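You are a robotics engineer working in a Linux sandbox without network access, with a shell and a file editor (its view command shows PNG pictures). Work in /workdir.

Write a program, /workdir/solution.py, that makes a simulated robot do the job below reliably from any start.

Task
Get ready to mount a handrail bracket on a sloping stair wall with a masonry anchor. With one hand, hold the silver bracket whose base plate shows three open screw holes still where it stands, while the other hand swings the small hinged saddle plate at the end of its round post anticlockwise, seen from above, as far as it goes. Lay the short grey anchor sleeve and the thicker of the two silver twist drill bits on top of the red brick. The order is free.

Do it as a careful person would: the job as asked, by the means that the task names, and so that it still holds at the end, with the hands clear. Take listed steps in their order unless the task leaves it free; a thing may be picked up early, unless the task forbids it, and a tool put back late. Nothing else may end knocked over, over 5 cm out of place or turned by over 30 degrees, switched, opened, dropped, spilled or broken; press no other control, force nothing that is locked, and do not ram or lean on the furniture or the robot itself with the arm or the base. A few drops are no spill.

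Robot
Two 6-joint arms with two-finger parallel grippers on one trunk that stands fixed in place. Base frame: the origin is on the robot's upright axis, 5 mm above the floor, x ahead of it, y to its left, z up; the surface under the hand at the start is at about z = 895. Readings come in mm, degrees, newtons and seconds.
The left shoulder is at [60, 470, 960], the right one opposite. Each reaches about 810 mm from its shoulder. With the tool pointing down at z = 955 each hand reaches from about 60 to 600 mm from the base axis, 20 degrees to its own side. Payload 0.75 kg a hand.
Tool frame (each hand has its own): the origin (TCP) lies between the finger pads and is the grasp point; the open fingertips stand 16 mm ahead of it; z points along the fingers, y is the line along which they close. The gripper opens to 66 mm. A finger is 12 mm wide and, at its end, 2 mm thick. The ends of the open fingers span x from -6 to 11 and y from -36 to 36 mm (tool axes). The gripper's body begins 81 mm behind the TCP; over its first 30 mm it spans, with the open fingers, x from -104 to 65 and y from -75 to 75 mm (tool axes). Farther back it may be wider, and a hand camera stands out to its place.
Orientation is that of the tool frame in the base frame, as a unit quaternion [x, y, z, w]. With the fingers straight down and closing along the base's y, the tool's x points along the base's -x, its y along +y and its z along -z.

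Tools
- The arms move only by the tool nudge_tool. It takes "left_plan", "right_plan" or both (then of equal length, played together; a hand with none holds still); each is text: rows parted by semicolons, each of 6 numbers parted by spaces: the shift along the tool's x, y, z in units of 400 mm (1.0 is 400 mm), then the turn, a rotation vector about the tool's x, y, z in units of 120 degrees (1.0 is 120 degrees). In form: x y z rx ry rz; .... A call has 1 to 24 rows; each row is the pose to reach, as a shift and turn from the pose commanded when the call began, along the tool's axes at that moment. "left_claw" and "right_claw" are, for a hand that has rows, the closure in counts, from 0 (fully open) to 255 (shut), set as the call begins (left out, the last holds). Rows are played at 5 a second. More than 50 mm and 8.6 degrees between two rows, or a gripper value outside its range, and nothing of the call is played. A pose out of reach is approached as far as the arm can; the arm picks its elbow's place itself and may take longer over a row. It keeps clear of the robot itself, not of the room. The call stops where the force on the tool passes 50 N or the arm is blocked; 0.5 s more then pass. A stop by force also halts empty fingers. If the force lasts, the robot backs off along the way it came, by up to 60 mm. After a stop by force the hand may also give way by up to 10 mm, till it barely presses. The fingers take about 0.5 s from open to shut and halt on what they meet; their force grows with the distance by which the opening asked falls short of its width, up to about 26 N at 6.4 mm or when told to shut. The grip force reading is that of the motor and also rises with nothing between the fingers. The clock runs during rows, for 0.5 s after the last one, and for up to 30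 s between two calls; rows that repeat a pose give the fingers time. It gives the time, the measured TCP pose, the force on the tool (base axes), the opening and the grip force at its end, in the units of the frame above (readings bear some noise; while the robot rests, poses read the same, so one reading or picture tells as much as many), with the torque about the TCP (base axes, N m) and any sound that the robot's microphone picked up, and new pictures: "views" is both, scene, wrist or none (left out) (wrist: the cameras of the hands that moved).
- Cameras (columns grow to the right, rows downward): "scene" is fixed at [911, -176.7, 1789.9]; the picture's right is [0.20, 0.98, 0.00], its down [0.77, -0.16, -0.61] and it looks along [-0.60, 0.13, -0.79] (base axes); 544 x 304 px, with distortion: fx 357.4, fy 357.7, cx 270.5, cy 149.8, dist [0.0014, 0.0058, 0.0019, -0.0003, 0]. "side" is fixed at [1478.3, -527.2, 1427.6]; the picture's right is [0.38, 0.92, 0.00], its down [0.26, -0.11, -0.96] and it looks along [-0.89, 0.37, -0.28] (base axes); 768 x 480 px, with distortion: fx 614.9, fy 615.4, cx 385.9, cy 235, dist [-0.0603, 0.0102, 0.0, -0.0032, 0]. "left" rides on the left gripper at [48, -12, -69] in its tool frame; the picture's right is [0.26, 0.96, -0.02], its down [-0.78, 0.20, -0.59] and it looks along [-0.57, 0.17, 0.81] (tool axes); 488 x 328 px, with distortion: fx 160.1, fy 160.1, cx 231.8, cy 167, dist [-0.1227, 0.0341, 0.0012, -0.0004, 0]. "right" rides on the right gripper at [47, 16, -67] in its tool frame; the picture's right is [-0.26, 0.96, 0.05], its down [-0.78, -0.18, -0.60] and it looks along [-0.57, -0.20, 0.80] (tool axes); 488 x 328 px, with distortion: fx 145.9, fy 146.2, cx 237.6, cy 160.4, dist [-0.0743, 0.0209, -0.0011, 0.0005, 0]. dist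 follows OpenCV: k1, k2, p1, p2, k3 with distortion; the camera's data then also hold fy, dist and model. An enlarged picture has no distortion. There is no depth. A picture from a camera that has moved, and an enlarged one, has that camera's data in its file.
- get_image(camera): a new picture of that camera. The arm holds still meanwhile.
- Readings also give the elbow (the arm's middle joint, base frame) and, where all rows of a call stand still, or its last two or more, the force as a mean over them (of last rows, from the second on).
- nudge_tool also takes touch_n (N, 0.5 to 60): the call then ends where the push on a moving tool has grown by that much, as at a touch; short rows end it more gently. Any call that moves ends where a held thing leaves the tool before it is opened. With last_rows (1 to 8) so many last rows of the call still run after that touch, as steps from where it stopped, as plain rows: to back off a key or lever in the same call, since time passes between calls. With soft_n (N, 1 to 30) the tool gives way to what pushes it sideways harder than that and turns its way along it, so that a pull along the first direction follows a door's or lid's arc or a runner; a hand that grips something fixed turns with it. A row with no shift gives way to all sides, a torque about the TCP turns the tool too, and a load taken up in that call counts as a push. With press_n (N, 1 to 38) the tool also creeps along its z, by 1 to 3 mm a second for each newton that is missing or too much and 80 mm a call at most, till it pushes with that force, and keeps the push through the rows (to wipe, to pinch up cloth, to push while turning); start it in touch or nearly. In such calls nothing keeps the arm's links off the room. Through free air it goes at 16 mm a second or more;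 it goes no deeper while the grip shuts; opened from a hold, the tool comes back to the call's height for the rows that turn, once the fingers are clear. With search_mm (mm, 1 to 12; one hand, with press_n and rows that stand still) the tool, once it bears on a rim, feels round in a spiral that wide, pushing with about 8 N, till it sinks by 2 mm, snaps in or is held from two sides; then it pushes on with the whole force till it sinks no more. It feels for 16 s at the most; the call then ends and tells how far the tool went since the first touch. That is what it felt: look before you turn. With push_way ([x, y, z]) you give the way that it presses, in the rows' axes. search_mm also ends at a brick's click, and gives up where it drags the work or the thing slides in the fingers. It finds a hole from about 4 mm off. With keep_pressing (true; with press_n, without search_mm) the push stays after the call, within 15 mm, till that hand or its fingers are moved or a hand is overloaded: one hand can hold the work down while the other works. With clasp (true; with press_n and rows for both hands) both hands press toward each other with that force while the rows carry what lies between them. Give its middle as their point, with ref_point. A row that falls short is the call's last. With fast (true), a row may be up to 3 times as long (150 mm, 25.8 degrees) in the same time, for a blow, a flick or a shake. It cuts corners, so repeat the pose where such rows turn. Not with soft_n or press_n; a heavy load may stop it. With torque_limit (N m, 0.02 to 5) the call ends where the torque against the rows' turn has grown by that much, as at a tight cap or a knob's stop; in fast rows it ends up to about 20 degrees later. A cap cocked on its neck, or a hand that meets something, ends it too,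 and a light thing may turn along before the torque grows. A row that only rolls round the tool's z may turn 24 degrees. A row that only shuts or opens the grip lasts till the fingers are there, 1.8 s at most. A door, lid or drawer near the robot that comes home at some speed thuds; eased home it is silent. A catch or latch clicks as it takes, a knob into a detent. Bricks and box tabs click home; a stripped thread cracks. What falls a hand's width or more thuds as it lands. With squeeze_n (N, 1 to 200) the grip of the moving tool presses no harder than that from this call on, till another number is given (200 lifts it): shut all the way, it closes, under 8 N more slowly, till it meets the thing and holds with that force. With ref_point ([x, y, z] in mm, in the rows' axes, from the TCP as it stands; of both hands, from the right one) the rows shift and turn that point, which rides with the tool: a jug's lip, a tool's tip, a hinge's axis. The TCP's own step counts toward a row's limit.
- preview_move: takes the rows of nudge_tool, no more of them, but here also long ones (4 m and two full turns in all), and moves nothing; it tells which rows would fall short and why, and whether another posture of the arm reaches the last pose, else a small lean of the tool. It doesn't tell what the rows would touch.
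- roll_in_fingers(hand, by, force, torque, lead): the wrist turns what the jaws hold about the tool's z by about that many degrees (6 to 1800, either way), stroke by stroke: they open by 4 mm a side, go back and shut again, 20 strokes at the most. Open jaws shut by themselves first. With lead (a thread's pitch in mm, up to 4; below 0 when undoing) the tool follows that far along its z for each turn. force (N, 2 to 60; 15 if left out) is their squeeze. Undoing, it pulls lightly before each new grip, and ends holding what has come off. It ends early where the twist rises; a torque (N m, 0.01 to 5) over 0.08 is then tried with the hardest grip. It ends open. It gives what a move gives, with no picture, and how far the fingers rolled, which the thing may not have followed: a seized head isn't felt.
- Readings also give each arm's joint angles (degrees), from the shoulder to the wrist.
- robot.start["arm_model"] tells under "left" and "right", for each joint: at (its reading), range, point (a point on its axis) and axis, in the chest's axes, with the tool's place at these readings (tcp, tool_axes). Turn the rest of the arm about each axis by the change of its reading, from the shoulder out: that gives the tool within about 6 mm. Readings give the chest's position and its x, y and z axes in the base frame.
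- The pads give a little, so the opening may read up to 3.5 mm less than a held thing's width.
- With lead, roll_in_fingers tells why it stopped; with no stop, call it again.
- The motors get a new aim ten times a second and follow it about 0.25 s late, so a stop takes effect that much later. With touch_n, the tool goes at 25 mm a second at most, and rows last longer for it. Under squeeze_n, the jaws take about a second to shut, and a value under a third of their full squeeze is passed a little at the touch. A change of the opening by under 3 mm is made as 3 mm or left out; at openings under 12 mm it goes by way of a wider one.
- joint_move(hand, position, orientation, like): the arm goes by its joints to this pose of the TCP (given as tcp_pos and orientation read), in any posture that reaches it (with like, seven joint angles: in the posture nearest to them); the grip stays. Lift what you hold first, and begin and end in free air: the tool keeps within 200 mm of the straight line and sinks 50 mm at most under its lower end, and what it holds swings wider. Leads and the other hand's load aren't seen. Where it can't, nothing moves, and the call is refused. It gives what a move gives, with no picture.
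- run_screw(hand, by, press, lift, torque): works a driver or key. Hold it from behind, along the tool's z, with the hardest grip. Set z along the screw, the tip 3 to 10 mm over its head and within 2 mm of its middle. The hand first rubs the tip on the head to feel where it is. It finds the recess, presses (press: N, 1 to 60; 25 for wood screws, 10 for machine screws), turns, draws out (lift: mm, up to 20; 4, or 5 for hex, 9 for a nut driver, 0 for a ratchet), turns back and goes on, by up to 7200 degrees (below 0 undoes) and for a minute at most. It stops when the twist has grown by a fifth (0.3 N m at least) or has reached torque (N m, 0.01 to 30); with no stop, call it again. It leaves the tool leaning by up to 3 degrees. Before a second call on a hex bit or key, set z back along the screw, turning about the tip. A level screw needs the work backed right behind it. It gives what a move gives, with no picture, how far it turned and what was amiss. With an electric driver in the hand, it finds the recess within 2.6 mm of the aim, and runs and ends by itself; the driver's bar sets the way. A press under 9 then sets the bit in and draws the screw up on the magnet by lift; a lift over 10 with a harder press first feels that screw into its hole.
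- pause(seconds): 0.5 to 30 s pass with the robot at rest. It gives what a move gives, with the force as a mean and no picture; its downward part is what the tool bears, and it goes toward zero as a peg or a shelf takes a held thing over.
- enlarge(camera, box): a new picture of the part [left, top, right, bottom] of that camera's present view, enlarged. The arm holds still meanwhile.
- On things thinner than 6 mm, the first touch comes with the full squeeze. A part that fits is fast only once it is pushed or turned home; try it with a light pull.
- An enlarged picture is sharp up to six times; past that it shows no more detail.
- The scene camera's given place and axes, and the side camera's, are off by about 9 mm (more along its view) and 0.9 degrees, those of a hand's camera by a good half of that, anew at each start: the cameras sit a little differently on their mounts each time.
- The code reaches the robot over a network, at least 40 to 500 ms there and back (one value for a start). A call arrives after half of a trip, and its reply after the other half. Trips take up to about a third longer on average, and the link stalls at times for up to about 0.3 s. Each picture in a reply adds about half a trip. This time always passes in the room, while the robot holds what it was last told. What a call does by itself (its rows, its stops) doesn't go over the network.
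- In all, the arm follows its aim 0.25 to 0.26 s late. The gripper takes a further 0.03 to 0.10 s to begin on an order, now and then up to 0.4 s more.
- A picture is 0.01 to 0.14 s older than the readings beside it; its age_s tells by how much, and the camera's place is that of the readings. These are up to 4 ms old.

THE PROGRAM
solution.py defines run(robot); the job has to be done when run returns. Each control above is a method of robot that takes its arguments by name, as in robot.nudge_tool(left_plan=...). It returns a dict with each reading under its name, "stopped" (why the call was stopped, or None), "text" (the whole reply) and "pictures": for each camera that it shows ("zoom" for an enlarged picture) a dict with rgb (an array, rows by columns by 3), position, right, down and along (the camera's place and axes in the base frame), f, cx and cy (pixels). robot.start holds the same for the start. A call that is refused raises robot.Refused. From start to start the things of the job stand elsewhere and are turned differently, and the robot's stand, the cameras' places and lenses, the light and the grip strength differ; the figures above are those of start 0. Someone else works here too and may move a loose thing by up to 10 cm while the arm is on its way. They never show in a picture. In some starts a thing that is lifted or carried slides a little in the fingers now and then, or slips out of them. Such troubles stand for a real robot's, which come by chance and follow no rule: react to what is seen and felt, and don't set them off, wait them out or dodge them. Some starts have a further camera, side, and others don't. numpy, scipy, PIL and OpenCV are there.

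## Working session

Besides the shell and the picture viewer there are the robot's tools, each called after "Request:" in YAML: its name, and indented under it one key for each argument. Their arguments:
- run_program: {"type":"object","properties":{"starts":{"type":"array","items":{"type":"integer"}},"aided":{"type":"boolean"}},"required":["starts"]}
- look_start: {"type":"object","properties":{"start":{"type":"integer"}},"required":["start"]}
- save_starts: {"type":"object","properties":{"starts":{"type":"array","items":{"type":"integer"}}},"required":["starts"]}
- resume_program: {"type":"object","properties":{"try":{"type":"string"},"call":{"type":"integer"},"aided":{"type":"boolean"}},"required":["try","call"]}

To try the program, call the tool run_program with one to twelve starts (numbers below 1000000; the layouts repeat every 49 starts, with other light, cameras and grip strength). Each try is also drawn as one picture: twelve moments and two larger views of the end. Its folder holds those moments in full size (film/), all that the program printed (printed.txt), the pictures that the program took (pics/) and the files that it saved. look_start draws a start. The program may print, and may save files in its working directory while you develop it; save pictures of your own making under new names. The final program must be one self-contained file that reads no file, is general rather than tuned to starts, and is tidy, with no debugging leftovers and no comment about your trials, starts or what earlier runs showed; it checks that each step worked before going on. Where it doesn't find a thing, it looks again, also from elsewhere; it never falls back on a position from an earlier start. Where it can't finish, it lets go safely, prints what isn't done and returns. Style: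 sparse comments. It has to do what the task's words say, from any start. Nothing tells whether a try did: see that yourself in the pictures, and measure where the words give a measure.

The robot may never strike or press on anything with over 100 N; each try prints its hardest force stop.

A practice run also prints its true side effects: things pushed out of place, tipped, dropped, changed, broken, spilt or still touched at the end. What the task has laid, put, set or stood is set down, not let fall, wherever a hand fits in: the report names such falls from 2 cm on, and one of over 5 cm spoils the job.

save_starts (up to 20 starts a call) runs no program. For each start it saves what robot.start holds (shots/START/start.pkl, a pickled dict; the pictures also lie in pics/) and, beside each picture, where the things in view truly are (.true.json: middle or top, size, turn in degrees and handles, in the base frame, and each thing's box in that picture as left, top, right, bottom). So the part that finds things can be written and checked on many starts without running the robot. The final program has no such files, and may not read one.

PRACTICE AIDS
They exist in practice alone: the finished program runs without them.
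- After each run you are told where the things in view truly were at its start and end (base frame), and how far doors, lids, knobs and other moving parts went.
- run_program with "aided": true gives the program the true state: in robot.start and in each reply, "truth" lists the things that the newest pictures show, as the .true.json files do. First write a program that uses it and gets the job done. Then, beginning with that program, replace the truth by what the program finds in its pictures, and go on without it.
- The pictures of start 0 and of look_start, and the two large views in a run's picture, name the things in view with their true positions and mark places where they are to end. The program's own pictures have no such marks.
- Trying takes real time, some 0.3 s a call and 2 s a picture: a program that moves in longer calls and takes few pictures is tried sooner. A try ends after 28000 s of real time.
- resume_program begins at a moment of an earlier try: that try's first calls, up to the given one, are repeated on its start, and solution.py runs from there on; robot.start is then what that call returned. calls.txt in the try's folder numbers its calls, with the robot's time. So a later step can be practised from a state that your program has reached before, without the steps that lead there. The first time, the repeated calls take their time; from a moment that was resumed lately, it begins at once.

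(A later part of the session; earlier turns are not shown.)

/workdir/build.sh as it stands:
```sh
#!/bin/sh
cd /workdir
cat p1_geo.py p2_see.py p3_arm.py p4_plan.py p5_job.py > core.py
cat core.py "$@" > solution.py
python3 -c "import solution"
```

Request:
run_program:
  starts: [147,149,151,152,154,155,157,160,161,162]

```text
start 147: the program ran to its end; ended at 301 s after 297 calls; force stops 0; side effects: none; picture: runs/036_start147/film.png
truly, at the start (base frame, mm): bare handrail bracket middle [303.0, 136.0, 932.0], turned 172.0 degrees; bracket saddle middle [294.0, 70.0, 961.0], turned to -0.0 degrees (shut -40.0, open 40.0); lead anchor middle [445.0, 239.0, 899.0], turned -114.0 degrees; brick middle [610.0, 236.0, 927.0], turned 102.0 degrees; thick masonry bit middle [475.0, 213.0, 899.0], turned -30.0 degrees; drill speed slider middle [451.0, -412.0, 1138.0], slid to 0.0 (shut 0.0, open 12.0); hammer drill middle [458.0, -409.0, 1035.0], turned 116.0 degrees; drill direction switch middle [471.0, -402.0, 1075.0], slid to -0.0 (shut -5.0, open 5.0); drill trigger middle [488.0, -394.0, 1057.0], slid to -0.0 (shut 0.0, open 8.0); drill mode collar middle [509.0, -384.0, 1105.0], turned to 45.0 degrees (shut 0.0, open 90.0); pointed pan-head screw middle [439.0, 284.0, 899.0], turned 27.0 degrees; drill chuck middle [539.0, -369.0, 1105.0], turned to 0.0 degrees (shut 0.0, open 150.0); safety goggles middle [426.0, -609.0, 931.0], turned 107.0 degrees; battery pack middle [478.0, -399.0, 919.0], turned 116.0 degrees; pack release button middle [530.0, -373.0, 914.0], turned to -0.0 degrees (shut 0.0, open 12.0); machine screw middle [526.0, 57.0, 898.0], turned 85.0 degrees
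truly, at the end (base frame, mm): bare handrail bracket middle [304.0, 136.0, 932.0], turned 173.0 degrees; bracket saddle middle [299.0, 71.0, 961.0], turned to 40.0 degrees (shut -40.0, open 40.0); lead anchor middle [601.0, 287.0, 964.0], turned -148.0 degrees; brick middle [609.0, 236.0, 927.0], turned 102.0 degrees; thick masonry bit middle [598.0, 244.0, 964.0], turned -148.0 degrees; drill speed slider middle [451.0, -412.0, 1138.0], slid to 0.0 (shut 0.0, open 12.0); hammer drill middle [458.0, -409.0, 1035.0], turned 116.0 degrees; drill direction switch middle [471.0, -402.0, 1075.0], slid to -0.0 (shut -5.0, open 5.0); drill mode collar middle [509.0, -384.0, 1105.0], turned to 45.0 degrees (shut 0.0, open 90.0); drill trigger middle [488.0, -394.0, 1057.0], slid to -0.0 (shut 0.0, open 8.0); drill chuck middle [539.0, -369.0, 1105.0], turned to 0.0 degrees (shut 0.0, open 150.0); pointed pan-head screw middle [439.0, 284.0, 899.0], turned 27.0 degrees; battery pack middle [478.0, -399.0, 919.0], turned 116.0 degrees; pack release button middle [530.0, -373.0, 914.0], turned to -0.0 degrees (shut 0.0, open 12.0); safety goggles middle [426.0, -609.0, 931.0], turned 107.0 degrees; thin masonry bit middle [530.0, -190.0, 897.0], turned -61.0 degrees
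truly, parts that move: bracket saddle turns from -40 (shut) to 40 (open) degrees: -0 at the start, -0.1 to 40 on the way, 40 at the end; drill speed slider slides from 0 (shut) to 12 (open) mm: 0 at the start, 0 to 0 on the way, 0 at the end; drill direction switch slides from -5 (shut) to 5 (open) mm: -0 at the start, -0 to -0 on the way, -0 at the end; drill trigger slides from 0 (shut) to 8 (open) mm: -0 at the start, -0 to -0 on the way, -0 at the end; drill mode collar turns from 0 (shut) to 90 (open) degrees: 45 at the start, 45 to 45 on the way, 45 at the end; drill chuck turns from 0 (shut) to 150 (open) degrees: 0 at the start, 0 to 0 on the way, 0 at the end; pack release button turns from 0 (shut) to 12 (open) degrees: -0 at the start, -0 to -0 on the way, -0 at the end

start 149: the program ran to its end; ended at 296 s after 276 calls; force stops 0; side effects: none; picture: runs/036_start149/film.png
truly, at the start (base frame, mm): bare handrail bracket middle [299.0, 107.0, 939.0], turned 160.0 degrees; bracket saddle middle [277.0, 45.0, 968.0], turned to 0.0 degrees (shut -40.0, open 40.0); lead anchor middle [467.0, 244.0, 907.0], turned -118.0 degrees; brick middle [615.0, 229.0, 935.0], turned 91.0 degrees; thick masonry bit middle [495.0, 217.0, 906.0], turned -34.0 degrees; drill speed slider middle [449.0, -406.0, 1145.0], slid to 0.0 (shut 0.0, open 12.0); hammer drill middle [454.0, -400.0, 1043.0], turned 146.0 degrees; drill direction switch middle [462.0, -387.0, 1083.0], slid to -0.0 (shut -5.0, open 5.0); drill trigger middle [472.0, -372.0, 1065.0], slid to -0.0 (shut 0.0, open 8.0); drill mode collar middle [485.0, -352.0, 1112.0], turned to 45.0 degrees (shut 0.0, open 90.0); drill chuck middle [504.0, -324.0, 1112.0], turned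 to 0.0 degrees (shut 0.0, open 150.0); pointed pan-head screw middle [463.0, 290.0, 907.0], turned 24.0 degrees; safety goggles middle [397.0, -601.0, 936.0], turned 104.0 degrees; battery pack middle [466.0, -381.0, 927.0], turned 146.0 degrees; pack release button middle [499.0, -332.0, 922.0], turned to -0.0 degrees (shut 0.0, open 12.0); machine screw middle [537.0, 58.0, 906.0], turned 81.0 degrees
truly, at the end (base frame, mm): bare handrail bracket middle [301.0, 108.0, 939.0], turned 160.0 degrees; bracket saddle middle [282.0, 45.0, 968.0], turned to 40.0 degrees (shut -40.0, open 40.0); lead anchor middle [603.0, 191.0, 972.0], turned 20.0 degrees; brick middle [613.0, 228.0, 935.0], turned 91.0 degrees; thick masonry bit middle [615.0, 254.0, 971.0], turned -160.0 degrees; drill speed slider middle [449.0, -406.0, 1145.0], slid to 0.0 (shut 0.0, open 12.0); hammer drill middle [454.0, -400.0, 1043.0], turned 146.0 degrees; drill direction switch middle [462.0, -387.0, 1083.0], slid to -0.0 (shut -5.0, open 5.0); drill mode collar middle [485.0, -352.0, 1112.0], turned to 45.0 degrees (shut 0.0, open 90.0); drill trigger middle [472.0, -372.0, 1065.0], slid to -0.0 (shut 0.0, open 8.0); drill chuck middle [504.0, -324.0, 1112.0], turned to 0.0 degrees (shut 0.0, open 150.0); battery pack middle [466.0, -381.0, 927.0], turned 146.0 degrees; pointed pan-head screw middle [463.0, 290.0, 907.0], turned 24.0 degrees; pack release button middle [499.0, -332.0, 922.0], turned to -0.0 degrees (shut 0.0, open 12.0); safety goggles middle [397.0, -601.0, 936.0], turned 104.0 degrees; thin masonry bit middle [525.0, -189.0, 905.0], turned -65.0 degrees
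truly, parts that move: bracket saddle turns from -40 (shut) to 40 (open) degrees: 0 at the start, -1 to 40 on the way, 40 at the end; drill speed slider slides from 0 (shut) to 12 (open) mm: 0 at the start, 0 to 0 on the way, 0 at the end; drill direction switch slides from -5 (shut) to 5 (open) mm: -0 at the start, -0 to -0 on the way, -0 at the end; drill trigger slides from 0 (shut) to 8 (open) mm: -0 at the start, -0 to -0 on the way, -0 at the end; drill mode collar turns from 0 (shut) to 90 (open) degrees: 45 at the start, 45 to 45 on the way, 45 at the end; drill chuck turns from 0 (shut) to 150 (open) degrees: 0 at the start, 0 to 0 on the way, 0 at the end; pack release button turns from 0 (shut) to 12 (open) degrees: -0 at the start, -0 to -0 on the way, -0 at the end

start 151: the program ran to its end; ended at 328 s after 278 calls; force stops 0; side effects: none; picture: runs/036_start151/film.png
truly, at the start (base frame, mm): bare handrail bracket middle [341.0, 94.0, 946.0], turned -165.0 degrees; bracket saddle middle [358.0, 30.0, 975.0], turned to -0.0 degrees (shut -40.0, open 40.0); lead anchor middle [481.0, 186.0, 913.0], turned -111.0 degrees; brick middle [622.0, 185.0, 941.0], turned 114.0 degrees; thick masonry bit middle [512.0, 162.0, 913.0], turned -27.0 degrees; drill speed slider middle [511.0, -455.0, 1152.0], slid to 0.0 (shut 0.0, open 12.0); hammer drill middle [519.0, -454.0, 1049.0], turned 97.0 degrees; drill direction switch middle [534.0, -453.0, 1089.0], slid to -0.0 (shut -5.0, open 5.0); drill trigger middle [552.0, -450.0, 1071.0], slid to -0.0 (shut 0.0, open 8.0); drill mode collar middle [576.0, -447.0, 1119.0], turned to 45.0 degrees (shut 0.0, open 90.0); drill chuck middle [608.0, -443.0, 1119.0], turned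 to 0.0 degrees (shut 0.0, open 150.0); pointed pan-head screw middle [472.0, 231.0, 913.0], turned 30.0 degrees; battery pack middle [541.0, -452.0, 934.0], turned 97.0 degrees; safety goggles middle [510.0, -662.0, 945.0], turned 111.0 degrees; pack release button middle [599.0, -444.0, 928.0], turned to -0.0 degrees (shut 0.0, open 12.0); thin masonry bit middle [589.0, -237.0, 911.0], turned -58.0 degrees
truly, at the end (base frame, mm): bare handrail bracket middle [342.0, 94.0, 946.0], turned -166.0 degrees; bracket saddle middle [361.0, 32.0, 975.0], turned to 40.0 degrees (shut -40.0, open 40.0); lead anchor middle [639.0, 108.0, 979.0], turned -166.0 degrees; brick middle [618.0, 183.0, 941.0], turned 113.0 degrees; thick masonry bit middle [606.0, 217.0, 978.0], turned -157.0 degrees; drill speed slider middle [511.0, -455.0, 1152.0], slid to 0.0 (shut 0.0, open 12.0); hammer drill middle [519.0, -454.0, 1049.0], turned 97.0 degrees; drill direction switch middle [534.0, -453.0, 1089.0], slid to -0.0 (shut -5.0, open 5.0); drill trigger middle [552.0, -450.0, 1071.0], slid to -0.0 (shut 0.0, open 8.0); drill mode collar middle [576.0, -447.0, 1119.0], turned to 45.0 degrees (shut 0.0, open 90.0); drill chuck middle [608.0, -443.0, 1119.0], turned to 0.0 degrees (shut 0.0, open 150.0); pointed pan-head screw middle [472.0, 233.0, 913.0], turned 32.0 degrees; battery pack middle [541.0, -452.0, 934.0], turned 97.0 degrees
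truly, parts that move: bracket saddle turns from -40 (shut) to 40 (open) degrees: -0 at the start, -0 to 40 on the way, 40 at the end; drill speed slider slides from 0 (shut) to 12 (open) mm: 0 at the start, 0 to 0 on the way, 0 at the end; drill direction switch slides from -5 (shut) to 5 (open) mm: -0 at the start, -0 to -0 on the way, -0 at the end; drill trigger slides from 0 (shut) to 8 (open) mm: -0 at the start, -0 to -0 on the way, -0 at the end; drill mode collar turns from 0 (shut) to 90 (open) degrees: 45 at the start, 45 to 45 on the way, 45 at the end; drill chuck turns from 0 (shut) to 150 (open) degrees: 0 at the start, 0 to 0 on the way, 0 at the end; pack release button turns from 0 (shut) to 12 (open) degrees: -0 at the start, -0 to -0 on the way, -0 at the end

start 152: the program ran to its end; ended at 330 s after 290 calls; force stops 0; side effects: none; picture: runs/036_start152/film.png
truly, at the start (base frame, mm): bare handrail bracket middle [336.0, 14.0, 939.0], turned 141.0 degrees; bracket saddle middle [294.0, -37.0, 968.0], turned to -0.0 degrees (shut -40.0, open 40.0); lead anchor middle [438.0, 175.0, 907.0], turned -111.0 degrees; brick middle [583.0, 189.0, 935.0], turned -76.0 degrees; thick masonry bit middle [468.0, 152.0, 906.0], turned -27.0 degrees; pointed pan-head screw middle [429.0, 220.0, 907.0], turned 30.0 degrees; machine screw middle [522.0, -26.0, 906.0], turned 69.0 degrees; concrete screw middle [530.0, -128.0, 907.0], turned -66.0 degrees; concrete screw middle [532.0, -137.0, 907.0], turned -62.0 degrees; machine screw middle [528.0, -2.0, 906.0], turned 88.0 degrees; concrete screw middle [532.0, -147.0, 907.0], turned -58.0 degrees; thin masonry bit middle [543.0, -248.0, 905.0], turned -58.0 degrees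; drill chuck middle [541.0, -386.0, 1112.0], turned to 0.0 degrees (shut 0.0, open 150.0); drill mode collar middle [524.0, -415.0, 1112.0], turned to 45.0 degrees (shut 0.0, open 90.0); bracket cover plate middle [640.0, -112.0, 906.0], turned 11.0 degrees; drill trigger middle [512.0, -435.0, 1065.0], slid to -0.0 (shut 0.0, open 8.0)
truly, at the end (base frame, mm): bare handrail bracket middle [337.0, 13.0, 939.0], turned 141.0 degrees; bracket saddle middle [299.0, -40.0, 968.0], turned to 40.0 degrees (shut -40.0, open 40.0); lead anchor middle [603.0, 122.0, 972.0], turned -102.0 degrees; brick middle [583.0, 190.0, 935.0], turned -76.0 degrees; thick masonry bit middle [576.0, 224.0, 971.0], turned -166.0 degrees; drill mode collar middle [524.0, -415.0, 1112.0], turned to 45.0 degrees (shut 0.0, open 90.0); hammer drill middle [495.0, -464.0, 1043.0], turned 149.0 degrees; drill chuck middle [541.0, -386.0, 1112.0], turned to 0.0 degrees (shut 0.0, open 150.0); drill trigger middle [512.0, -435.0, 1065.0], slid to -0.0 (shut 0.0, open 8.0); pointed pan-head screw middle [429.0, 225.0, 907.0], turned 33.0 degrees; battery pack middle [506.0, -445.0, 927.0], turned 149.0 degrees; pack release button middle [536.0, -394.0, 922.0], turned to -0.0 degrees (shut 0.0, open 12.0); thin masonry bit middle [543.0, -248.0, 905.0], turned -58.0 degrees; blow-out pump middle [303.0, 616.0, 923.0], turned -173.0 degrees
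truly, parts that move: bracket saddle turns from -40 (shut) to 40 (open) degrees: -0 at the start, -0 to 40 on the way, 40 at the end; drill chuck turns from 0 (shut) to 150 (open) degrees: 0 at the start, 0 to 0 on the way, 0 at the end; drill mode collar turns from 0 (shut) to 90 (open) degrees: 45 at the start, 45 to 45 on the way, 45 at the end; drill trigger slides from 0 (shut) to 8 (open) mm: -0 at the start, -0 to -0 on the way, -0 at the end; pack release button turns from 0 (shut) to 12 (open) degrees: -0 at the start, -0 to -0 on the way, -0 at the end

start 154: the program ran to its end; ended at 297 s after 302 calls; force stops 0; side effects: none; picture: runs/036_start154/film.png
truly, at the start (base frame, mm): bare handrail bracket middle [368.0, 96.0, 945.0], turned 148.0 degrees; bracket saddle middle [333.0, 40.0, 974.0], turned to -0.0 degrees (shut -40.0, open 40.0); lead anchor middle [517.0, 235.0, 913.0], turned -113.0 degrees; brick middle [669.0, 219.0, 941.0], turned 94.0 degrees; thick masonry bit middle [547.0, 210.0, 912.0], turned -29.0 degrees; drill speed slider middle [536.0, -402.0, 1151.0], slid to 0.0 (shut 0.0, open 12.0); hammer drill middle [543.0, -398.0, 1049.0], turned 121.0 degrees; drill direction switch middle [556.0, -391.0, 1088.0], slid to -0.0 (shut -5.0, open 5.0); drill trigger middle [572.0, -381.0, 1070.0], slid to -0.0 (shut 0.0, open 8.0); drill mode collar middle [592.0, -369.0, 1118.0], turned to 45.0 degrees (shut 0.0, open 90.0); pointed pan-head screw middle [509.0, 280.0, 912.0], turned 29.0 degrees; drill chuck middle [620.0, -352.0, 1118.0], turned to 0.0 degrees (shut 0.0, open 150.0); battery pack middle [562.0, -387.0, 933.0], turned 121.0 degrees; safety goggles middle [524.0, -613.0, 944.0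], turned 109.0 degrees; pack release button middle [612.0, -357.0, 928.0], turned to -0.0 degrees (shut 0.0, open 12.0); machine screw middle [603.0, 56.0, 912.0], turned 87.0 degrees
truly, at the end (base frame, mm): bare handrail bracket middle [370.0, 96.0, 945.0], turned 148.0 degrees; bracket saddle middle [338.0, 39.0, 974.0], turned to 40.0 degrees (shut -40.0, open 40.0); lead anchor middle [660.0, 175.0, 978.0], turned 20.0 degrees; brick middle [666.0, 217.0, 941.0], turned 94.0 degrees; thick masonry bit middle [671.0, 242.0, 977.0], turned -158.0 degrees; drill speed slider middle [536.0, -402.0, 1151.0], slid to 0.0 (shut 0.0, open 12.0); hammer drill middle [543.0, -398.0, 1049.0], turned 121.0 degrees; drill direction switch middle [556.0, -391.0, 1088.0], slid to -0.0 (shut -5.0, open 5.0); drill trigger middle [572.0, -381.0, 1070.0], slid to -0.0 (shut 0.0, open 8.0); drill mode collar middle [592.0, -369.0, 1118.0], turned to 45.0 degrees (shut 0.0, open 90.0); drill chuck middle [620.0, -352.0, 1118.0], turned to 0.0 degrees (shut 0.0, open 150.0); pointed pan-head screw middle [509.0, 280.0, 912.0], turned 29.0 degrees; battery pack middle [562.0, -387.0, 933.0], turned 121.0 degrees
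truly, parts that move: bracket saddle turns from -40 (shut) to 40 (open) degrees: -0 at the start, -0.2 to 40 on the way, 40 at the end; drill speed slider slides from 0 (shut) to 12 (open) mm: 0 at the start, 0 to 0 on the way, 0 at the end; drill direction switch slides from -5 (shut) to 5 (open) mm: -0 at the start, -0 to -0 on the way, -0 at the end; drill trigger slides from 0 (shut) to 8 (open) mm: -0 at the start, -0 to -0 on the way, -0 at the end; drill mode collar turns from 0 (shut) to 90 (open) degrees: 45 at the start, 45 to 45 on the way, 45 at the end; drill chuck turns from 0 (shut) to 150 (open) degrees: 0 at the start, 0 to 0 on the way, 0 at the end; pack release button turns from 0 (shut) to 12 (open) degrees: -0 at the start, -0 to -0 on the way, -0 at the end

start 155: the program ran to its end; ended at 294 s after 249 calls; force stops 0; side effects: none; picture: runs/036_start155/film.png
truly, at the start (base frame, mm): bare handrail bracket middle [317.0, 37.0, 934.0], turned -177.0 degrees; bracket saddle middle [321.0, -30.0, 963.0], turned to -0.0 degrees (shut -40.0, open 40.0); lead anchor middle [446.0, 202.0, 902.0], turned -111.0 degrees; brick middle [595.0, 211.0, 930.0], turned 101.0 degrees; thick masonry bit middle [477.0, 179.0, 901.0], turned -27.0 degrees; pointed pan-head screw middle [436.0, 247.0, 902.0], turned 31.0 degrees; machine screw middle [532.0, 2.0, 901.0], turned 70.0 degrees; concrete screw middle [541.0, -100.0, 902.0], turned -66.0 degrees; concrete screw middle [543.0, -109.0, 902.0], turned -61.0 degrees; concrete screw middle [543.0, -119.0, 902.0], turned -57.0 degrees; machine screw middle [537.0, 26.0, 901.0], turned 88.0 degrees; thin masonry bit middle [555.0, -220.0, 900.0], turned -58.0 degrees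; bracket cover plate middle [650.0, -83.0, 901.0], turned 12.0 degrees; drill speed slider middle [506.0, -439.0, 1141.0], slid to 0.0 (shut 0.0, open 12.0); drill direction switch middle [525.0, -427.0, 1078.0], slid to -0.0 (shut -5.0, open 5.0); drill mode collar middle [561.0, -404.0, 1107.0], turned to 45.0 degrees (shut 0.0, open 90.0)
truly, at the end (base frame, mm): bare handrail bracket middle [317.0, 37.0, 934.0], turned -176.0 degrees; bracket saddle middle [325.0, -28.0, 963.0], turned to 40.0 degrees (shut -40.0, open 40.0); lead anchor middle [596.0, 161.0, 967.0], turned -149.0 degrees; brick middle [595.0, 211.0, 930.0], turned 101.0 degrees; thick masonry bit middle [589.0, 236.0, 966.0], turned -149.0 degrees; drill speed slider middle [506.0, -439.0, 1141.0], slid to 0.0 (shut 0.0, open 12.0); hammer drill middle [513.0, -435.0, 1038.0], turned 123.0 degrees; drill mode collar middle [561.0, -404.0, 1107.0], turned to 45.0 degrees (shut 0.0, open 90.0); drill trigger middle [541.0, -417.0, 1060.0], slid to -0.0 (shut 0.0, open 8.0); drill chuck middle [589.0, -386.0, 1107.0], turned to 0.0 degrees (shut 0.0, open 150.0); pointed pan-head screw middle [436.0, 247.0, 902.0], turned 31.0 degrees; battery pack middle [532.0, -423.0, 922.0], turned 123.0 degrees; pack release button middle [581.0, -391.0, 917.0], turned to -0.0 degrees (shut 0.0, open 12.0)
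truly, parts that move: bracket saddle turns from -40 (shut) to 40 (open) degrees: -0 at the start, -0 to 40 on the way, 40 at the end; drill speed slider slides from 0 (shut) to 12 (open) mm: 0 at the start, 0 to 0 on the way, 0 at the end; drill direction switch slides from -5 (shut) to 5 (open) mm: -0 at the start, -0 to -0 on the way, -0 at the end; drill mode collar turns from 0 (shut) to 90 (open) degrees: 45 at the start, 45 to 45 on the way, 45 at the end; drill trigger slides from 0 (shut) to 8 (open) mm: -0 at the start, -0 to -0 on the way, -0 at the end; drill chuck turns from 0 (shut) to 150 (open) degrees: 0 at the start, 0 to 0 on the way, 0 at the end; pack release button turns from 0 (shut) to 12 (open) degrees: -0 at the start, -0 to -0 on the way, -0 at the end

start 157: the program ran to its end; ended at 420 s after 304 calls; force stops 0; side effects: none; picture: runs/036_start157/film.png
truly, at the start (base frame, mm): bare handrail bracket middle [373.0, 11.0, 930.0], turned -176.0 degrees; bracket saddle middle [377.0, -55.0, 959.0], turned to -0.0 degrees (shut -40.0, open 40.0); lead anchor middle [447.0, 118.0, 898.0], turned -118.0 degrees; brick middle [595.0, 106.0, 926.0], turned 99.0 degrees; thick masonry bit middle [475.0, 91.0, 897.0], turned -34.0 degrees; pointed pan-head screw middle [444.0, 164.0, 897.0], turned 23.0 degrees; machine screw middle [508.0, -91.0, 897.0], turned 63.0 degrees; concrete screw middle [504.0, -194.0, 898.0], turned -73.0 degrees; machine screw middle [516.0, -68.0, 897.0], turned 81.0 degrees; concrete screw middle [505.0, -203.0, 898.0], turned -69.0 degrees; concrete screw middle [503.0, -212.0, 898.0], turned -64.0 degrees; thin masonry bit middle [503.0, -315.0, 896.0], turned -65.0 degrees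; bracket cover plate middle [615.0, -190.0, 897.0], turned 5.0 degrees; drill speed slider middle [420.0, -507.0, 1136.0], slid to 0.0 (shut 0.0, open 12.0); hammer drill middle [425.0, -511.0, 1034.0], turned 52.0 degrees
truly, at the end (base frame, mm): bare handrail bracket middle [373.0, 10.0, 930.0], turned -174.0 degrees; bracket saddle middle [383.0, -54.0, 959.0], turned to 40.0 degrees (shut -40.0, open 40.0); lead anchor middle [601.0, 76.0, 963.0], turned -150.0 degrees; brick middle [594.0, 105.0, 926.0], turned 99.0 degrees; thick masonry bit middle [587.0, 157.0, 962.0], turned 130.0 degrees; drill speed slider middle [420.0, -507.0, 1136.0], slid to 0.0 (shut 0.0, open 12.0); hammer drill middle [425.0, -511.0, 1034.0], turned 52.0 degrees; drill direction switch middle [437.0, -521.0, 1073.0], slid to -0.0 (shut -5.0, open 5.0); drill trigger middle [452.0, -532.0, 1056.0], slid to -0.0 (shut 0.0, open 8.0); drill mode collar middle [470.0, -547.0, 1103.0], turned to 45.0 degrees (shut 0.0, open 90.0); drill chuck middle [496.0, -567.0, 1103.0], turned to 0.0 degrees (shut 0.0, open 150.0); battery pack middle [443.0, -525.0, 918.0], turned 52.0 degrees; pointed pan-head screw middle [442.0, 166.0, 897.0], turned 38.0 degrees; thin masonry bit middle [503.0, -315.0, 896.0], turned -65.0 degrees; blow-out pump middle [364.0, 571.0, 914.0], turned -179.0 degrees; concrete screw middle [503.0, -212.0, 898.0], turned -64.0 degrees
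truly, parts that move: bracket saddle turns from -40 (shut) to 40 (open) degrees: -0 at the start, -0.2 to 40 on the way, 40 at the end; drill speed slider slides from 0 (shut) to 12 (open) mm: 0 at the start, 0 to 0 on the way, 0 at the end; drill direction switch slides from -5 (shut) to 5 (open) mm: -0 at the start, -0 to -0 on the way, -0 at the end; drill trigger slides from 0 (shut) to 8 (open) mm: -0 at the start, -0 to -0 on the way, -0 at the end; drill mode collar turns from 0 (shut) to 90 (open) degrees: 45 at the start, 45 to 45 on the way, 45 at the end; drill chuck turns from 0 (shut) to 150 (open) degrees: 0 at the start, 0 to 0 on the way, 0 at the end

start 160: the program ran to its end; ended at 367 s after 272 calls; force stops 0; side effects: none; picture: runs/036_start160/film.png
truly, at the start (base frame, mm): bare handrail bracket middle [450.0, 65.0, 936.0], turned 175.0 degrees; bracket saddle middle [445.0, -1.0, 965.0], turned to -0.0 degrees (shut -40.0, open 40.0); lead anchor middle [493.0, 184.0, 904.0], turned -110.0 degrees; brick middle [640.0, 178.0, 932.0], turned 96.0 degrees; thick masonry bit middle [525.0, 161.0, 903.0], turned -26.0 degrees; pointed pan-head screw middle [483.0, 229.0, 904.0], turned 32.0 degrees; machine screw middle [583.0, -15.0, 903.0], turned 71.0 degrees; concrete screw middle [594.0, -117.0, 904.0], turned -65.0 degrees; concrete screw middle [596.0, -126.0, 904.0], turned -60.0 degrees; concrete screw middle [596.0, -135.0, 904.0], turned -56.0 degrees; machine screw middle [588.0, 9.0, 903.0], turned 89.0 degrees; thin masonry bit middle [611.0, -237.0, 902.0], turned -57.0 degrees; drill chuck middle [605.0, -371.0, 1109.0], turned to 0.0 degrees (shut 0.0, open 150.0); drill mode collar middle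 [589.0, -400.0, 1109.0], turned to 45.0 degrees (shut 0.0, open 90.0)
truly, at the end (base frame, mm): bare handrail bracket middle [449.0, 65.0, 936.0], turned 176.0 degrees; bracket saddle middle [448.0, -1.0, 965.0], turned to 40.0 degrees (shut -40.0, open 40.0); lead anchor middle [631.0, 212.0, 969.0], turned -173.0 degrees; brick middle [640.0, 179.0, 932.0], turned 96.0 degrees; thick masonry bit middle [671.0, 213.0, 968.0], turned 5.0 degrees; drill speed slider middle [558.0, -457.0, 1142.0], slid to 0.0 (shut 0.0, open 12.0); drill mode collar middle [589.0, -400.0, 1109.0], turned to 45.0 degrees (shut 0.0, open 90.0); hammer drill middle [561.0, -450.0, 1040.0], turned 151.0 degrees; drill direction switch middle [568.0, -437.0, 1080.0], slid to -0.0 (shut -5.0, open 5.0); drill chuck middle [605.0, -371.0, 1109.0], turned to 0.0 degrees (shut 0.0, open 150.0); drill trigger middle [577.0, -421.0, 1062.0], slid to -0.0 (shut 0.0, open 8.0); pointed pan-head screw middle [483.0, 229.0, 904.0], turned 32.0 degrees; battery pack middle [572.0, -431.0, 924.0], turned 151.0 degrees
truly, parts that move: bracket saddle turns from -40 (shut) to 40 (open) degrees: -0 at the start, -0.2 to 40 on the way, 40 at the end; drill chuck turns from 0 (shut) to 150 (open) degrees: 0 at the start, 0 to 0 on the way, 0 at the end; drill mode collar turns from 0 (shut) to 90 (open) degrees: 45 at the start, 45 to 45 on the way, 45 at the end; drill speed slider slides from 0 (shut) to 12 (open) mm: 0 at the start, 0 to 0 on the way, 0 at the end; drill direction switch slides from -5 (shut) to 5 (open) mm: -0 at the start, -0 to -0 on the way, -0 at the end; drill trigger slides from 0 (shut) to 8 (open) mm: -0 at the start, -0 to -0 on the way, -0 at the end; pack release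 button turns from 0 (shut) to 12 (open) degrees: -0 at the start, -0 to -0 on the way, -0 at the end

start 161: the program ran to its end; ended at 345 s after 355 calls; force stops 0; side effects: none; picture: runs/036_start161/film.png
truly, at the start (base frame, mm): bare handrail bracket middle [366.0, 113.0, 945.0], turned -174.0 degrees; bracket saddle middle [372.0, 47.0, 974.0], turned to 0.0 degrees (shut -40.0, open 40.0); lead anchor middle [485.0, 216.0, 912.0], turned -115.0 degrees; brick middle [645.0, 275.0, 940.0], turned 93.0 degrees; thick masonry bit middle [514.0, 190.0, 912.0], turned -31.0 degrees; pointed pan-head screw middle [479.0, 261.0, 912.0], turned 26.0 degrees; concrete screw middle [558.0, -93.0, 912.0], turned -70.0 degrees; concrete screw middle [559.0, -102.0, 912.0], turned -66.0 degrees; concrete screw middle [558.0, -112.0, 912.0], turned -61.0 degrees; machine screw middle [556.0, 10.0, 911.0], turned 66.0 degrees; machine screw middle [564.0, 33.0, 911.0], turned 84.0 degrees; thin masonry bit middle [563.0, -214.0, 910.0], turned -62.0 degrees; drill speed slider middle [467.0, -424.0, 1151.0], slid to 0.0 (shut 0.0, open 12.0); hammer drill middle [475.0, -424.0, 1048.0], turned 93.0 degrees; drill direction switch middle [490.0, -423.0, 1088.0], slid to -0.0 (shut -5.0, open 5.0); drill trigger middle [508.0, -422.0, 1070.0], slid to -0.0 (shut 0.0, open 8.0)
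truly, at the end (base frame, mm): bare handrail bracket middle [367.0, 112.0, 945.0], turned -173.0 degrees; bracket saddle middle [378.0, 48.0, 974.0], turned to 40.0 degrees (shut -40.0, open 40.0); lead anchor middle [644.0, 209.0, 977.0], turned -78.0 degrees; brick middle [645.0, 275.0, 940.0], turned 93.0 degrees; thick masonry bit middle [636.0, 299.0, 977.0], turned -180.0 degrees; drill speed slider middle [467.0, -424.0, 1151.0], slid to 0.0 (shut 0.0, open 12.0); hammer drill middle [475.0, -424.0, 1048.0], turned 93.0 degrees; drill direction switch middle [490.0, -423.0, 1088.0], slid to -0.0 (shut -5.0, open 5.0); drill trigger middle [508.0, -422.0, 1070.0], slid to -0.0 (shut 0.0, open 8.0); drill mode collar middle [532.0, -421.0, 1118.0], turned to 45.0 degrees (shut 0.0, open 90.0); drill chuck middle [565.0, -420.0, 1118.0], turned to 0.0 degrees (shut 0.0, open 150.0); battery pack middle [497.0, -423.0, 932.0], turned 93.0 degrees; pointed pan-head screw middle [479.0, 261.0, 912.0], turned 26.0 degrees; thin masonry bit middle [563.0, -214.0, 910.0], turned -62.0 degrees
truly, parts that move: bracket saddle turns from -40 (shut) to 40 (open) degrees: 0 at the start, -2.1 to 40 on the way, 40 at the end; drill speed slider slides from 0 (shut) to 12 (open) mm: 0 at the start, 0 to 0 on the way, 0 at the end; drill direction switch slides from -5 (shut) to 5 (open) mm: -0 at the start, -0 to -0 on the way, -0 at the end; drill trigger slides from 0 (shut) to 8 (open) mm: -0 at the start, -0 to -0 on the way, -0 at the end; drill mode collar turns from 0 (shut) to 90 (open) degrees: 45 at the start, 45 to 45 on the way, 45 at the end; drill chuck turns from 0 (shut) to 150 (open) degrees: 0 at the start, 0 to 0 on the way, 0 at the end

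start 162: the program ran to its end; ended at 317 s after 310 calls; force stops 0; side effects: none; picture: runs/036_start162/film.png
truly, at the start (base frame, mm): bare handrail bracket middle [350.0, 58.0, 938.0], turned -169.0 degrees; bracket saddle middle [362.0, -7.0, 967.0], turned to -0.0 degrees (shut -40.0, open 40.0); lead anchor middle [458.0, 209.0, 906.0], turned -117.0 degrees; brick middle [619.0, 190.0, 934.0], turned 95.0 degrees; thick masonry bit middle [487.0, 183.0, 905.0], turned -33.0 degrees; pointed pan-head screw middle [454.0, 255.0, 906.0], turned 25.0 degrees; concrete screw middle [523.0, -102.0, 906.0], turned -71.0 degrees; concrete screw middle [524.0, -111.0, 906.0], turned -67.0 degrees; concrete screw middle [523.0, -120.0, 906.0], turned -63.0 degrees; machine screw middle [524.0, 1.0, 905.0], turned 64.0 degrees; machine screw middle [532.0, 25.0, 905.0], turned 82.0 degrees; thin masonry bit middle [525.0, -222.0, 904.0], turned -63.0 degrees; drill chuck middle [525.0, -372.0, 1111.0], turned to 0.0 degrees (shut 0.0, open 150.0); drill mode collar middle [499.0, -392.0, 1111.0], turned to 45.0 degrees (shut 0.0, open 90.0); drill trigger middle [479.0, -406.0, 1064.0], slid to -0.0 (shut 0.0, open 8.0); drill speed slider middle [447.0, -431.0, 1145.0], slid to 0.0 (shut 0.0, open 12.0)
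truly, at the end (base frame, mm): bare handrail bracket middle [349.0, 63.0, 938.0], turned -169.0 degrees; bracket saddle middle [365.0, 0.0, 967.0], turned to 40.0 degrees (shut -40.0, open 40.0); lead anchor middle [624.0, 129.0, 971.0], turned -14.0 degrees; brick middle [618.0, 191.0, 934.0], turned 96.0 degrees; thick masonry bit middle [619.0, 223.0, 970.0], turned -173.0 degrees; drill speed slider middle [447.0, -431.0, 1145.0], slid to 0.0 (shut 0.0, open 12.0); hammer drill middle [453.0, -427.0, 1042.0], turned 127.0 degrees; drill mode collar middle [499.0, -392.0, 1111.0], turned to 45.0 degrees (shut 0.0, open 90.0); drill trigger middle [479.0, -406.0, 1064.0], slid to -0.0 (shut 0.0, open 8.0); drill chuck middle [525.0, -372.0, 1111.0], turned to 0.0 degrees (shut 0.0, open 150.0); battery pack middle [471.0, -413.0, 926.0], turned 127.0 degrees; pointed pan-head screw middle [454.0, 258.0, 906.0], turned 26.0 degrees; pack release button middle [517.0, -377.0, 921.0], turned to -0.0 degrees (shut 0.0, open 12.0); thin masonry bit middle [525.0, -222.0, 904.0], turned -63.0 degrees
truly, parts that move: bracket saddle turns from -40 (shut) to 40 (open) degrees: -0 at the start, -0 to 40 on the way, 40 at the end; drill chuck turns from 0 (shut) to 150 (open) degrees: 0 at the start, 0 to 0 on the way, 0 at the end; drill mode collar turns from 0 (shut) to 90 (open) degrees: 45 at the start, 45 to 45 on the way, 45 at the end; drill trigger slides from 0 (shut) to 8 (open) mm: -0 at the start, -0 to -0 on the way, -0 at the end; drill speed slider slides from 0 (shut) to 12 (open) mm: 0 at the start, 0 to 0 on the way, 0 at the end; pack release button turns from 0 (shut) to 12 (open) degrees: -0 at the start, -0 to -0 on the way, -0 at the end
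```

```bash
cd /workdir && cp solution.py good_036.py; for d in runs/036*; do echo $d $(cat $d/printed.txt | head -5); done; cat rl.py; python3 rl.py '035*'; ./build.sh dev.py
```

```text
runs/036_start147
runs/036_start149
runs/036_start151
runs/036_start152
runs/036_start154
runs/036_start155
runs/036_start157
runs/036_start160
runs/036_start161
runs/036_start162
# rl.py '023*' : per laying: tilt, lean, read tip in the fitted brick frame, in the true one, then the true rod from release on (y>0 = near side)
from lg import *
for d in sorted(glob.glob('runs/'+sys.argv[1])):
    L=load(d[5:]); T={t['name']:t for t in L[0][1].get('truth') or []}; o={'thick masonry bit':[], 'lead anchor':[]}; w={}; fit=None
    for e in L:
        if e[0]=='find' and e[2]=='brick' and e[7][3]>0.5 and (not e[5] or e[5][0]!=115): fit=sg(e[7]).pose; fit=Pose(fit.place+65*Z,about_z(heading(fit.axes[:,0])%180)); star='*'*(not e[5])
        if e[0]!='call': continue
        T.update({t['name']:t for t in e[4].get('truth') or []})
        if 'brick' not in T: continue
        b=Pose(np.array(T['brick']['centre'])+32*Z,about_z(T['brick']['yaw']%180))
        rel=[s for s in('left','right') if 190<e[3].get(s+"_claw",0)<225]
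        for n,l in o.items():
            if n not in T: continue
            p=b.local(np.array(T[n]['centre']))
            if rel and not l and p[2]>0:
                P=Pose(e[4][rel[0]+'_tcp_pos'],Rotation.from_quat(e[4][rel[0]+'_orientation']).as_matrix())
                l+=[('t%.0f l%.0f aim'%tuple(np.degrees(np.arcsin(P.axes[2,1::-1])))+star,fit.local(P(TIP))),('read',b.local(P(TIP))),('rod',w[n])]
            if l and size(p-l[-1][1])>2.5: l[3:]=[('end',p)]
            w[n]=p
    for n,l in o.items(): print(d[5:8],d[14:],n[-4:],*['%s:%d,%d,%d'%(a,*p.round()) for a,p in l])
035 104  bit t-36 l-18 aim*:-31,9,13 read:-30,4,5 rod:-27,3,6 end:-29,-3,5
035 104 chor t-34 l31 aim*:68,16,9 read:66,17,13 rod:66,20,8 end:66,17,5
035 109  bit t-24 l-1 aim*:31,-1,7 read:40,-4,3 rod:47,-3,6 end:47,-5,4
035 109 chor t36 l5 aim*:-49,-1,9 read:-48,0,6 rod:-45,1,8 end:-49,-4,5
035 116  bit t-36 l10 aim*:48,6,8 read:45,5,7 rod:47,5,6 end:45,-1,4
035 116 chor t-49 l16 aim:-49,26,13 read:-49,25,11 rod:-49,28,8 end:-66,-7,5
035 121  bit t-1 l23 aim*:32,1,10 read:34,3,2 rod:36,2,5
035 121 chor t2 l-25 aim*:-50,3,7 read:-52,-1,5 rod:-47,4,5
035 125  bit t34 l11 aim*:41,4,14 read:42,-1,5 rod:51,-8,6 end:44,-11,4
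035 125 chor t-40 l19 aim*:-36,20,8 read:-37,17,8 rod:-30,14,7 end:-34,-30,5
035 130  bit t-23 l-9 aim:-32,-2,12 read:-29,-3,2 rod:-20,4,5 end:-19,0,4
035 130 chor t24 l0 aim*:-62,15,12 read:-62,13,1 rod:-60,20,6 end:-58,16,5
```

View /workdir/runs/036_start160/film.png

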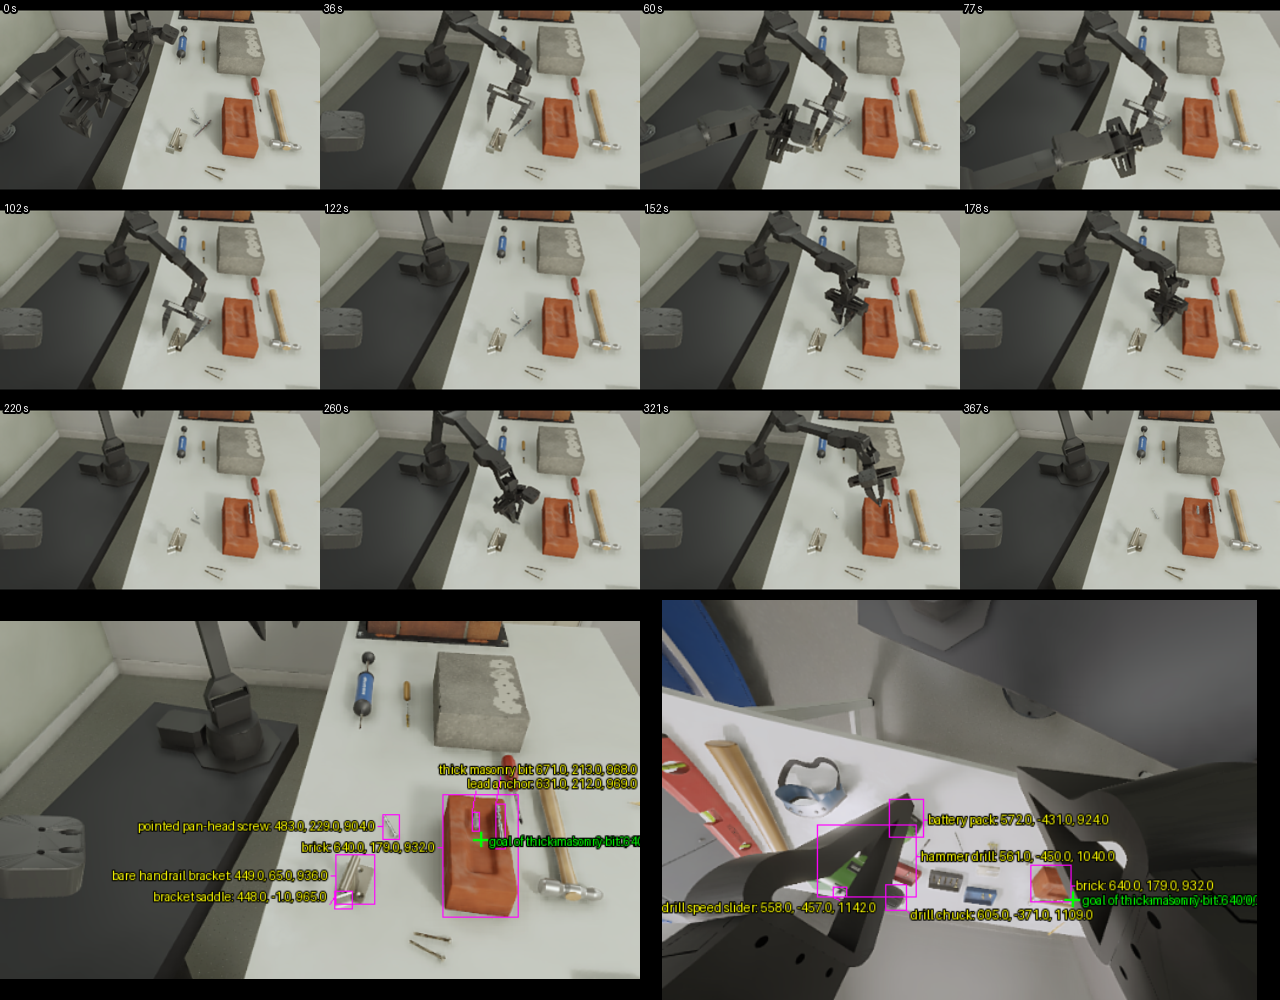

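Request:
run_program:
  starts: [160]
  aided: true

```text
start 160: the program ran to its end; ended at 380 s after 287 calls; force stops 0; side effects: none; picture: runs/037_start160/film.png
truly, at the start (base frame, mm): bare handrail bracket middle [450.0, 65.0, 936.0], turned 175.0 degrees; bracket saddle middle [445.0, -1.0, 965.0], turned to -0.0 degrees (shut -40.0, open 40.0); lead anchor middle [493.0, 184.0, 904.0], turned -110.0 degrees; brick middle [640.0, 178.0, 932.0], turned 96.0 degrees; thick masonry bit middle [525.0, 161.0, 903.0], turned -26.0 degrees; pointed pan-head screw middle [483.0, 229.0, 904.0], turned 32.0 degrees; machine screw middle [583.0, -15.0, 903.0], turned 71.0 degrees; concrete screw middle [594.0, -117.0, 904.0], turned -65.0 degrees; concrete screw middle [596.0, -126.0, 904.0], turned -60.0 degrees; concrete screw middle [596.0, -135.0, 904.0], turned -56.0 degrees; machine screw middle [588.0, 9.0, 903.0], turned 89.0 degrees; thin masonry bit middle [611.0, -237.0, 902.0], turned -57.0 degrees; drill chuck middle [605.0, -371.0, 1109.0], turned to 0.0 degrees (shut 0.0, open 150.0); drill mode collar middle [589.0, -400.0, 1109.0], turned to 45.0 degrees (shut 0.0, open 90.0)
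truly, at the end (base frame, mm): bare handrail bracket middle [450.0, 67.0, 936.0], turned 175.0 degrees; bracket saddle middle [449.0, 2.0, 965.0], turned to 40.0 degrees (shut -40.0, open 40.0); lead anchor middle [616.0, 212.0, 969.0], turned -173.0 degrees; brick middle [640.0, 178.0, 932.0], turned 96.0 degrees; thick masonry bit middle [651.0, 208.0, 968.0], turned 4.0 degrees; drill speed slider middle [558.0, -457.0, 1142.0], slid to 0.0 (shut 0.0, open 12.0); hammer drill middle [561.0, -450.0, 1040.0], turned 151.0 degrees; drill mode collar middle [589.0, -400.0, 1109.0], turned to 45.0 degrees (shut 0.0, open 90.0); drill direction switch middle [568.0, -437.0, 1080.0], slid to -0.0 (shut -5.0, open 5.0); drill chuck middle [605.0, -371.0, 1109.0], turned to 0.0 degrees (shut 0.0, open 150.0); drill trigger middle [577.0, -421.0, 1062.0], slid to -0.0 (shut 0.0, open 8.0); pointed pan-head screw middle [483.0, 229.0, 904.0], turned 32.0 degrees; battery pack middle [572.0, -431.0, 924.0], turned 151.0 degrees
truly, parts that move: bracket saddle turns from -40 (shut) to 40 (open) degrees: -0 at the start, -0.3 to 40 on the way, 40 at the end; drill chuck turns from 0 (shut) to 150 (open) degrees: 0 at the start, 0 to 0 on the way, 0 at the end; drill mode collar turns from 0 (shut) to 90 (open) degrees: 45 at the start, 45 to 45 on the way, 45 at the end; drill speed slider slides from 0 (shut) to 12 (open) mm: 0 at the start, 0 to 0 on the way, 0 at the end; drill direction switch slides from -5 (shut) to 5 (open) mm: -0 at the start, -0 to -0 on the way, -0 at the end; drill trigger slides from 0 (shut) to 8 (open) mm: -0 at the start, -0 to -0 on the way, -0 at the end; pack release button turns from 0 (shut) to 12 (open) degrees: -0 at the start, -0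 to -0 on the way, -0 at the end
```

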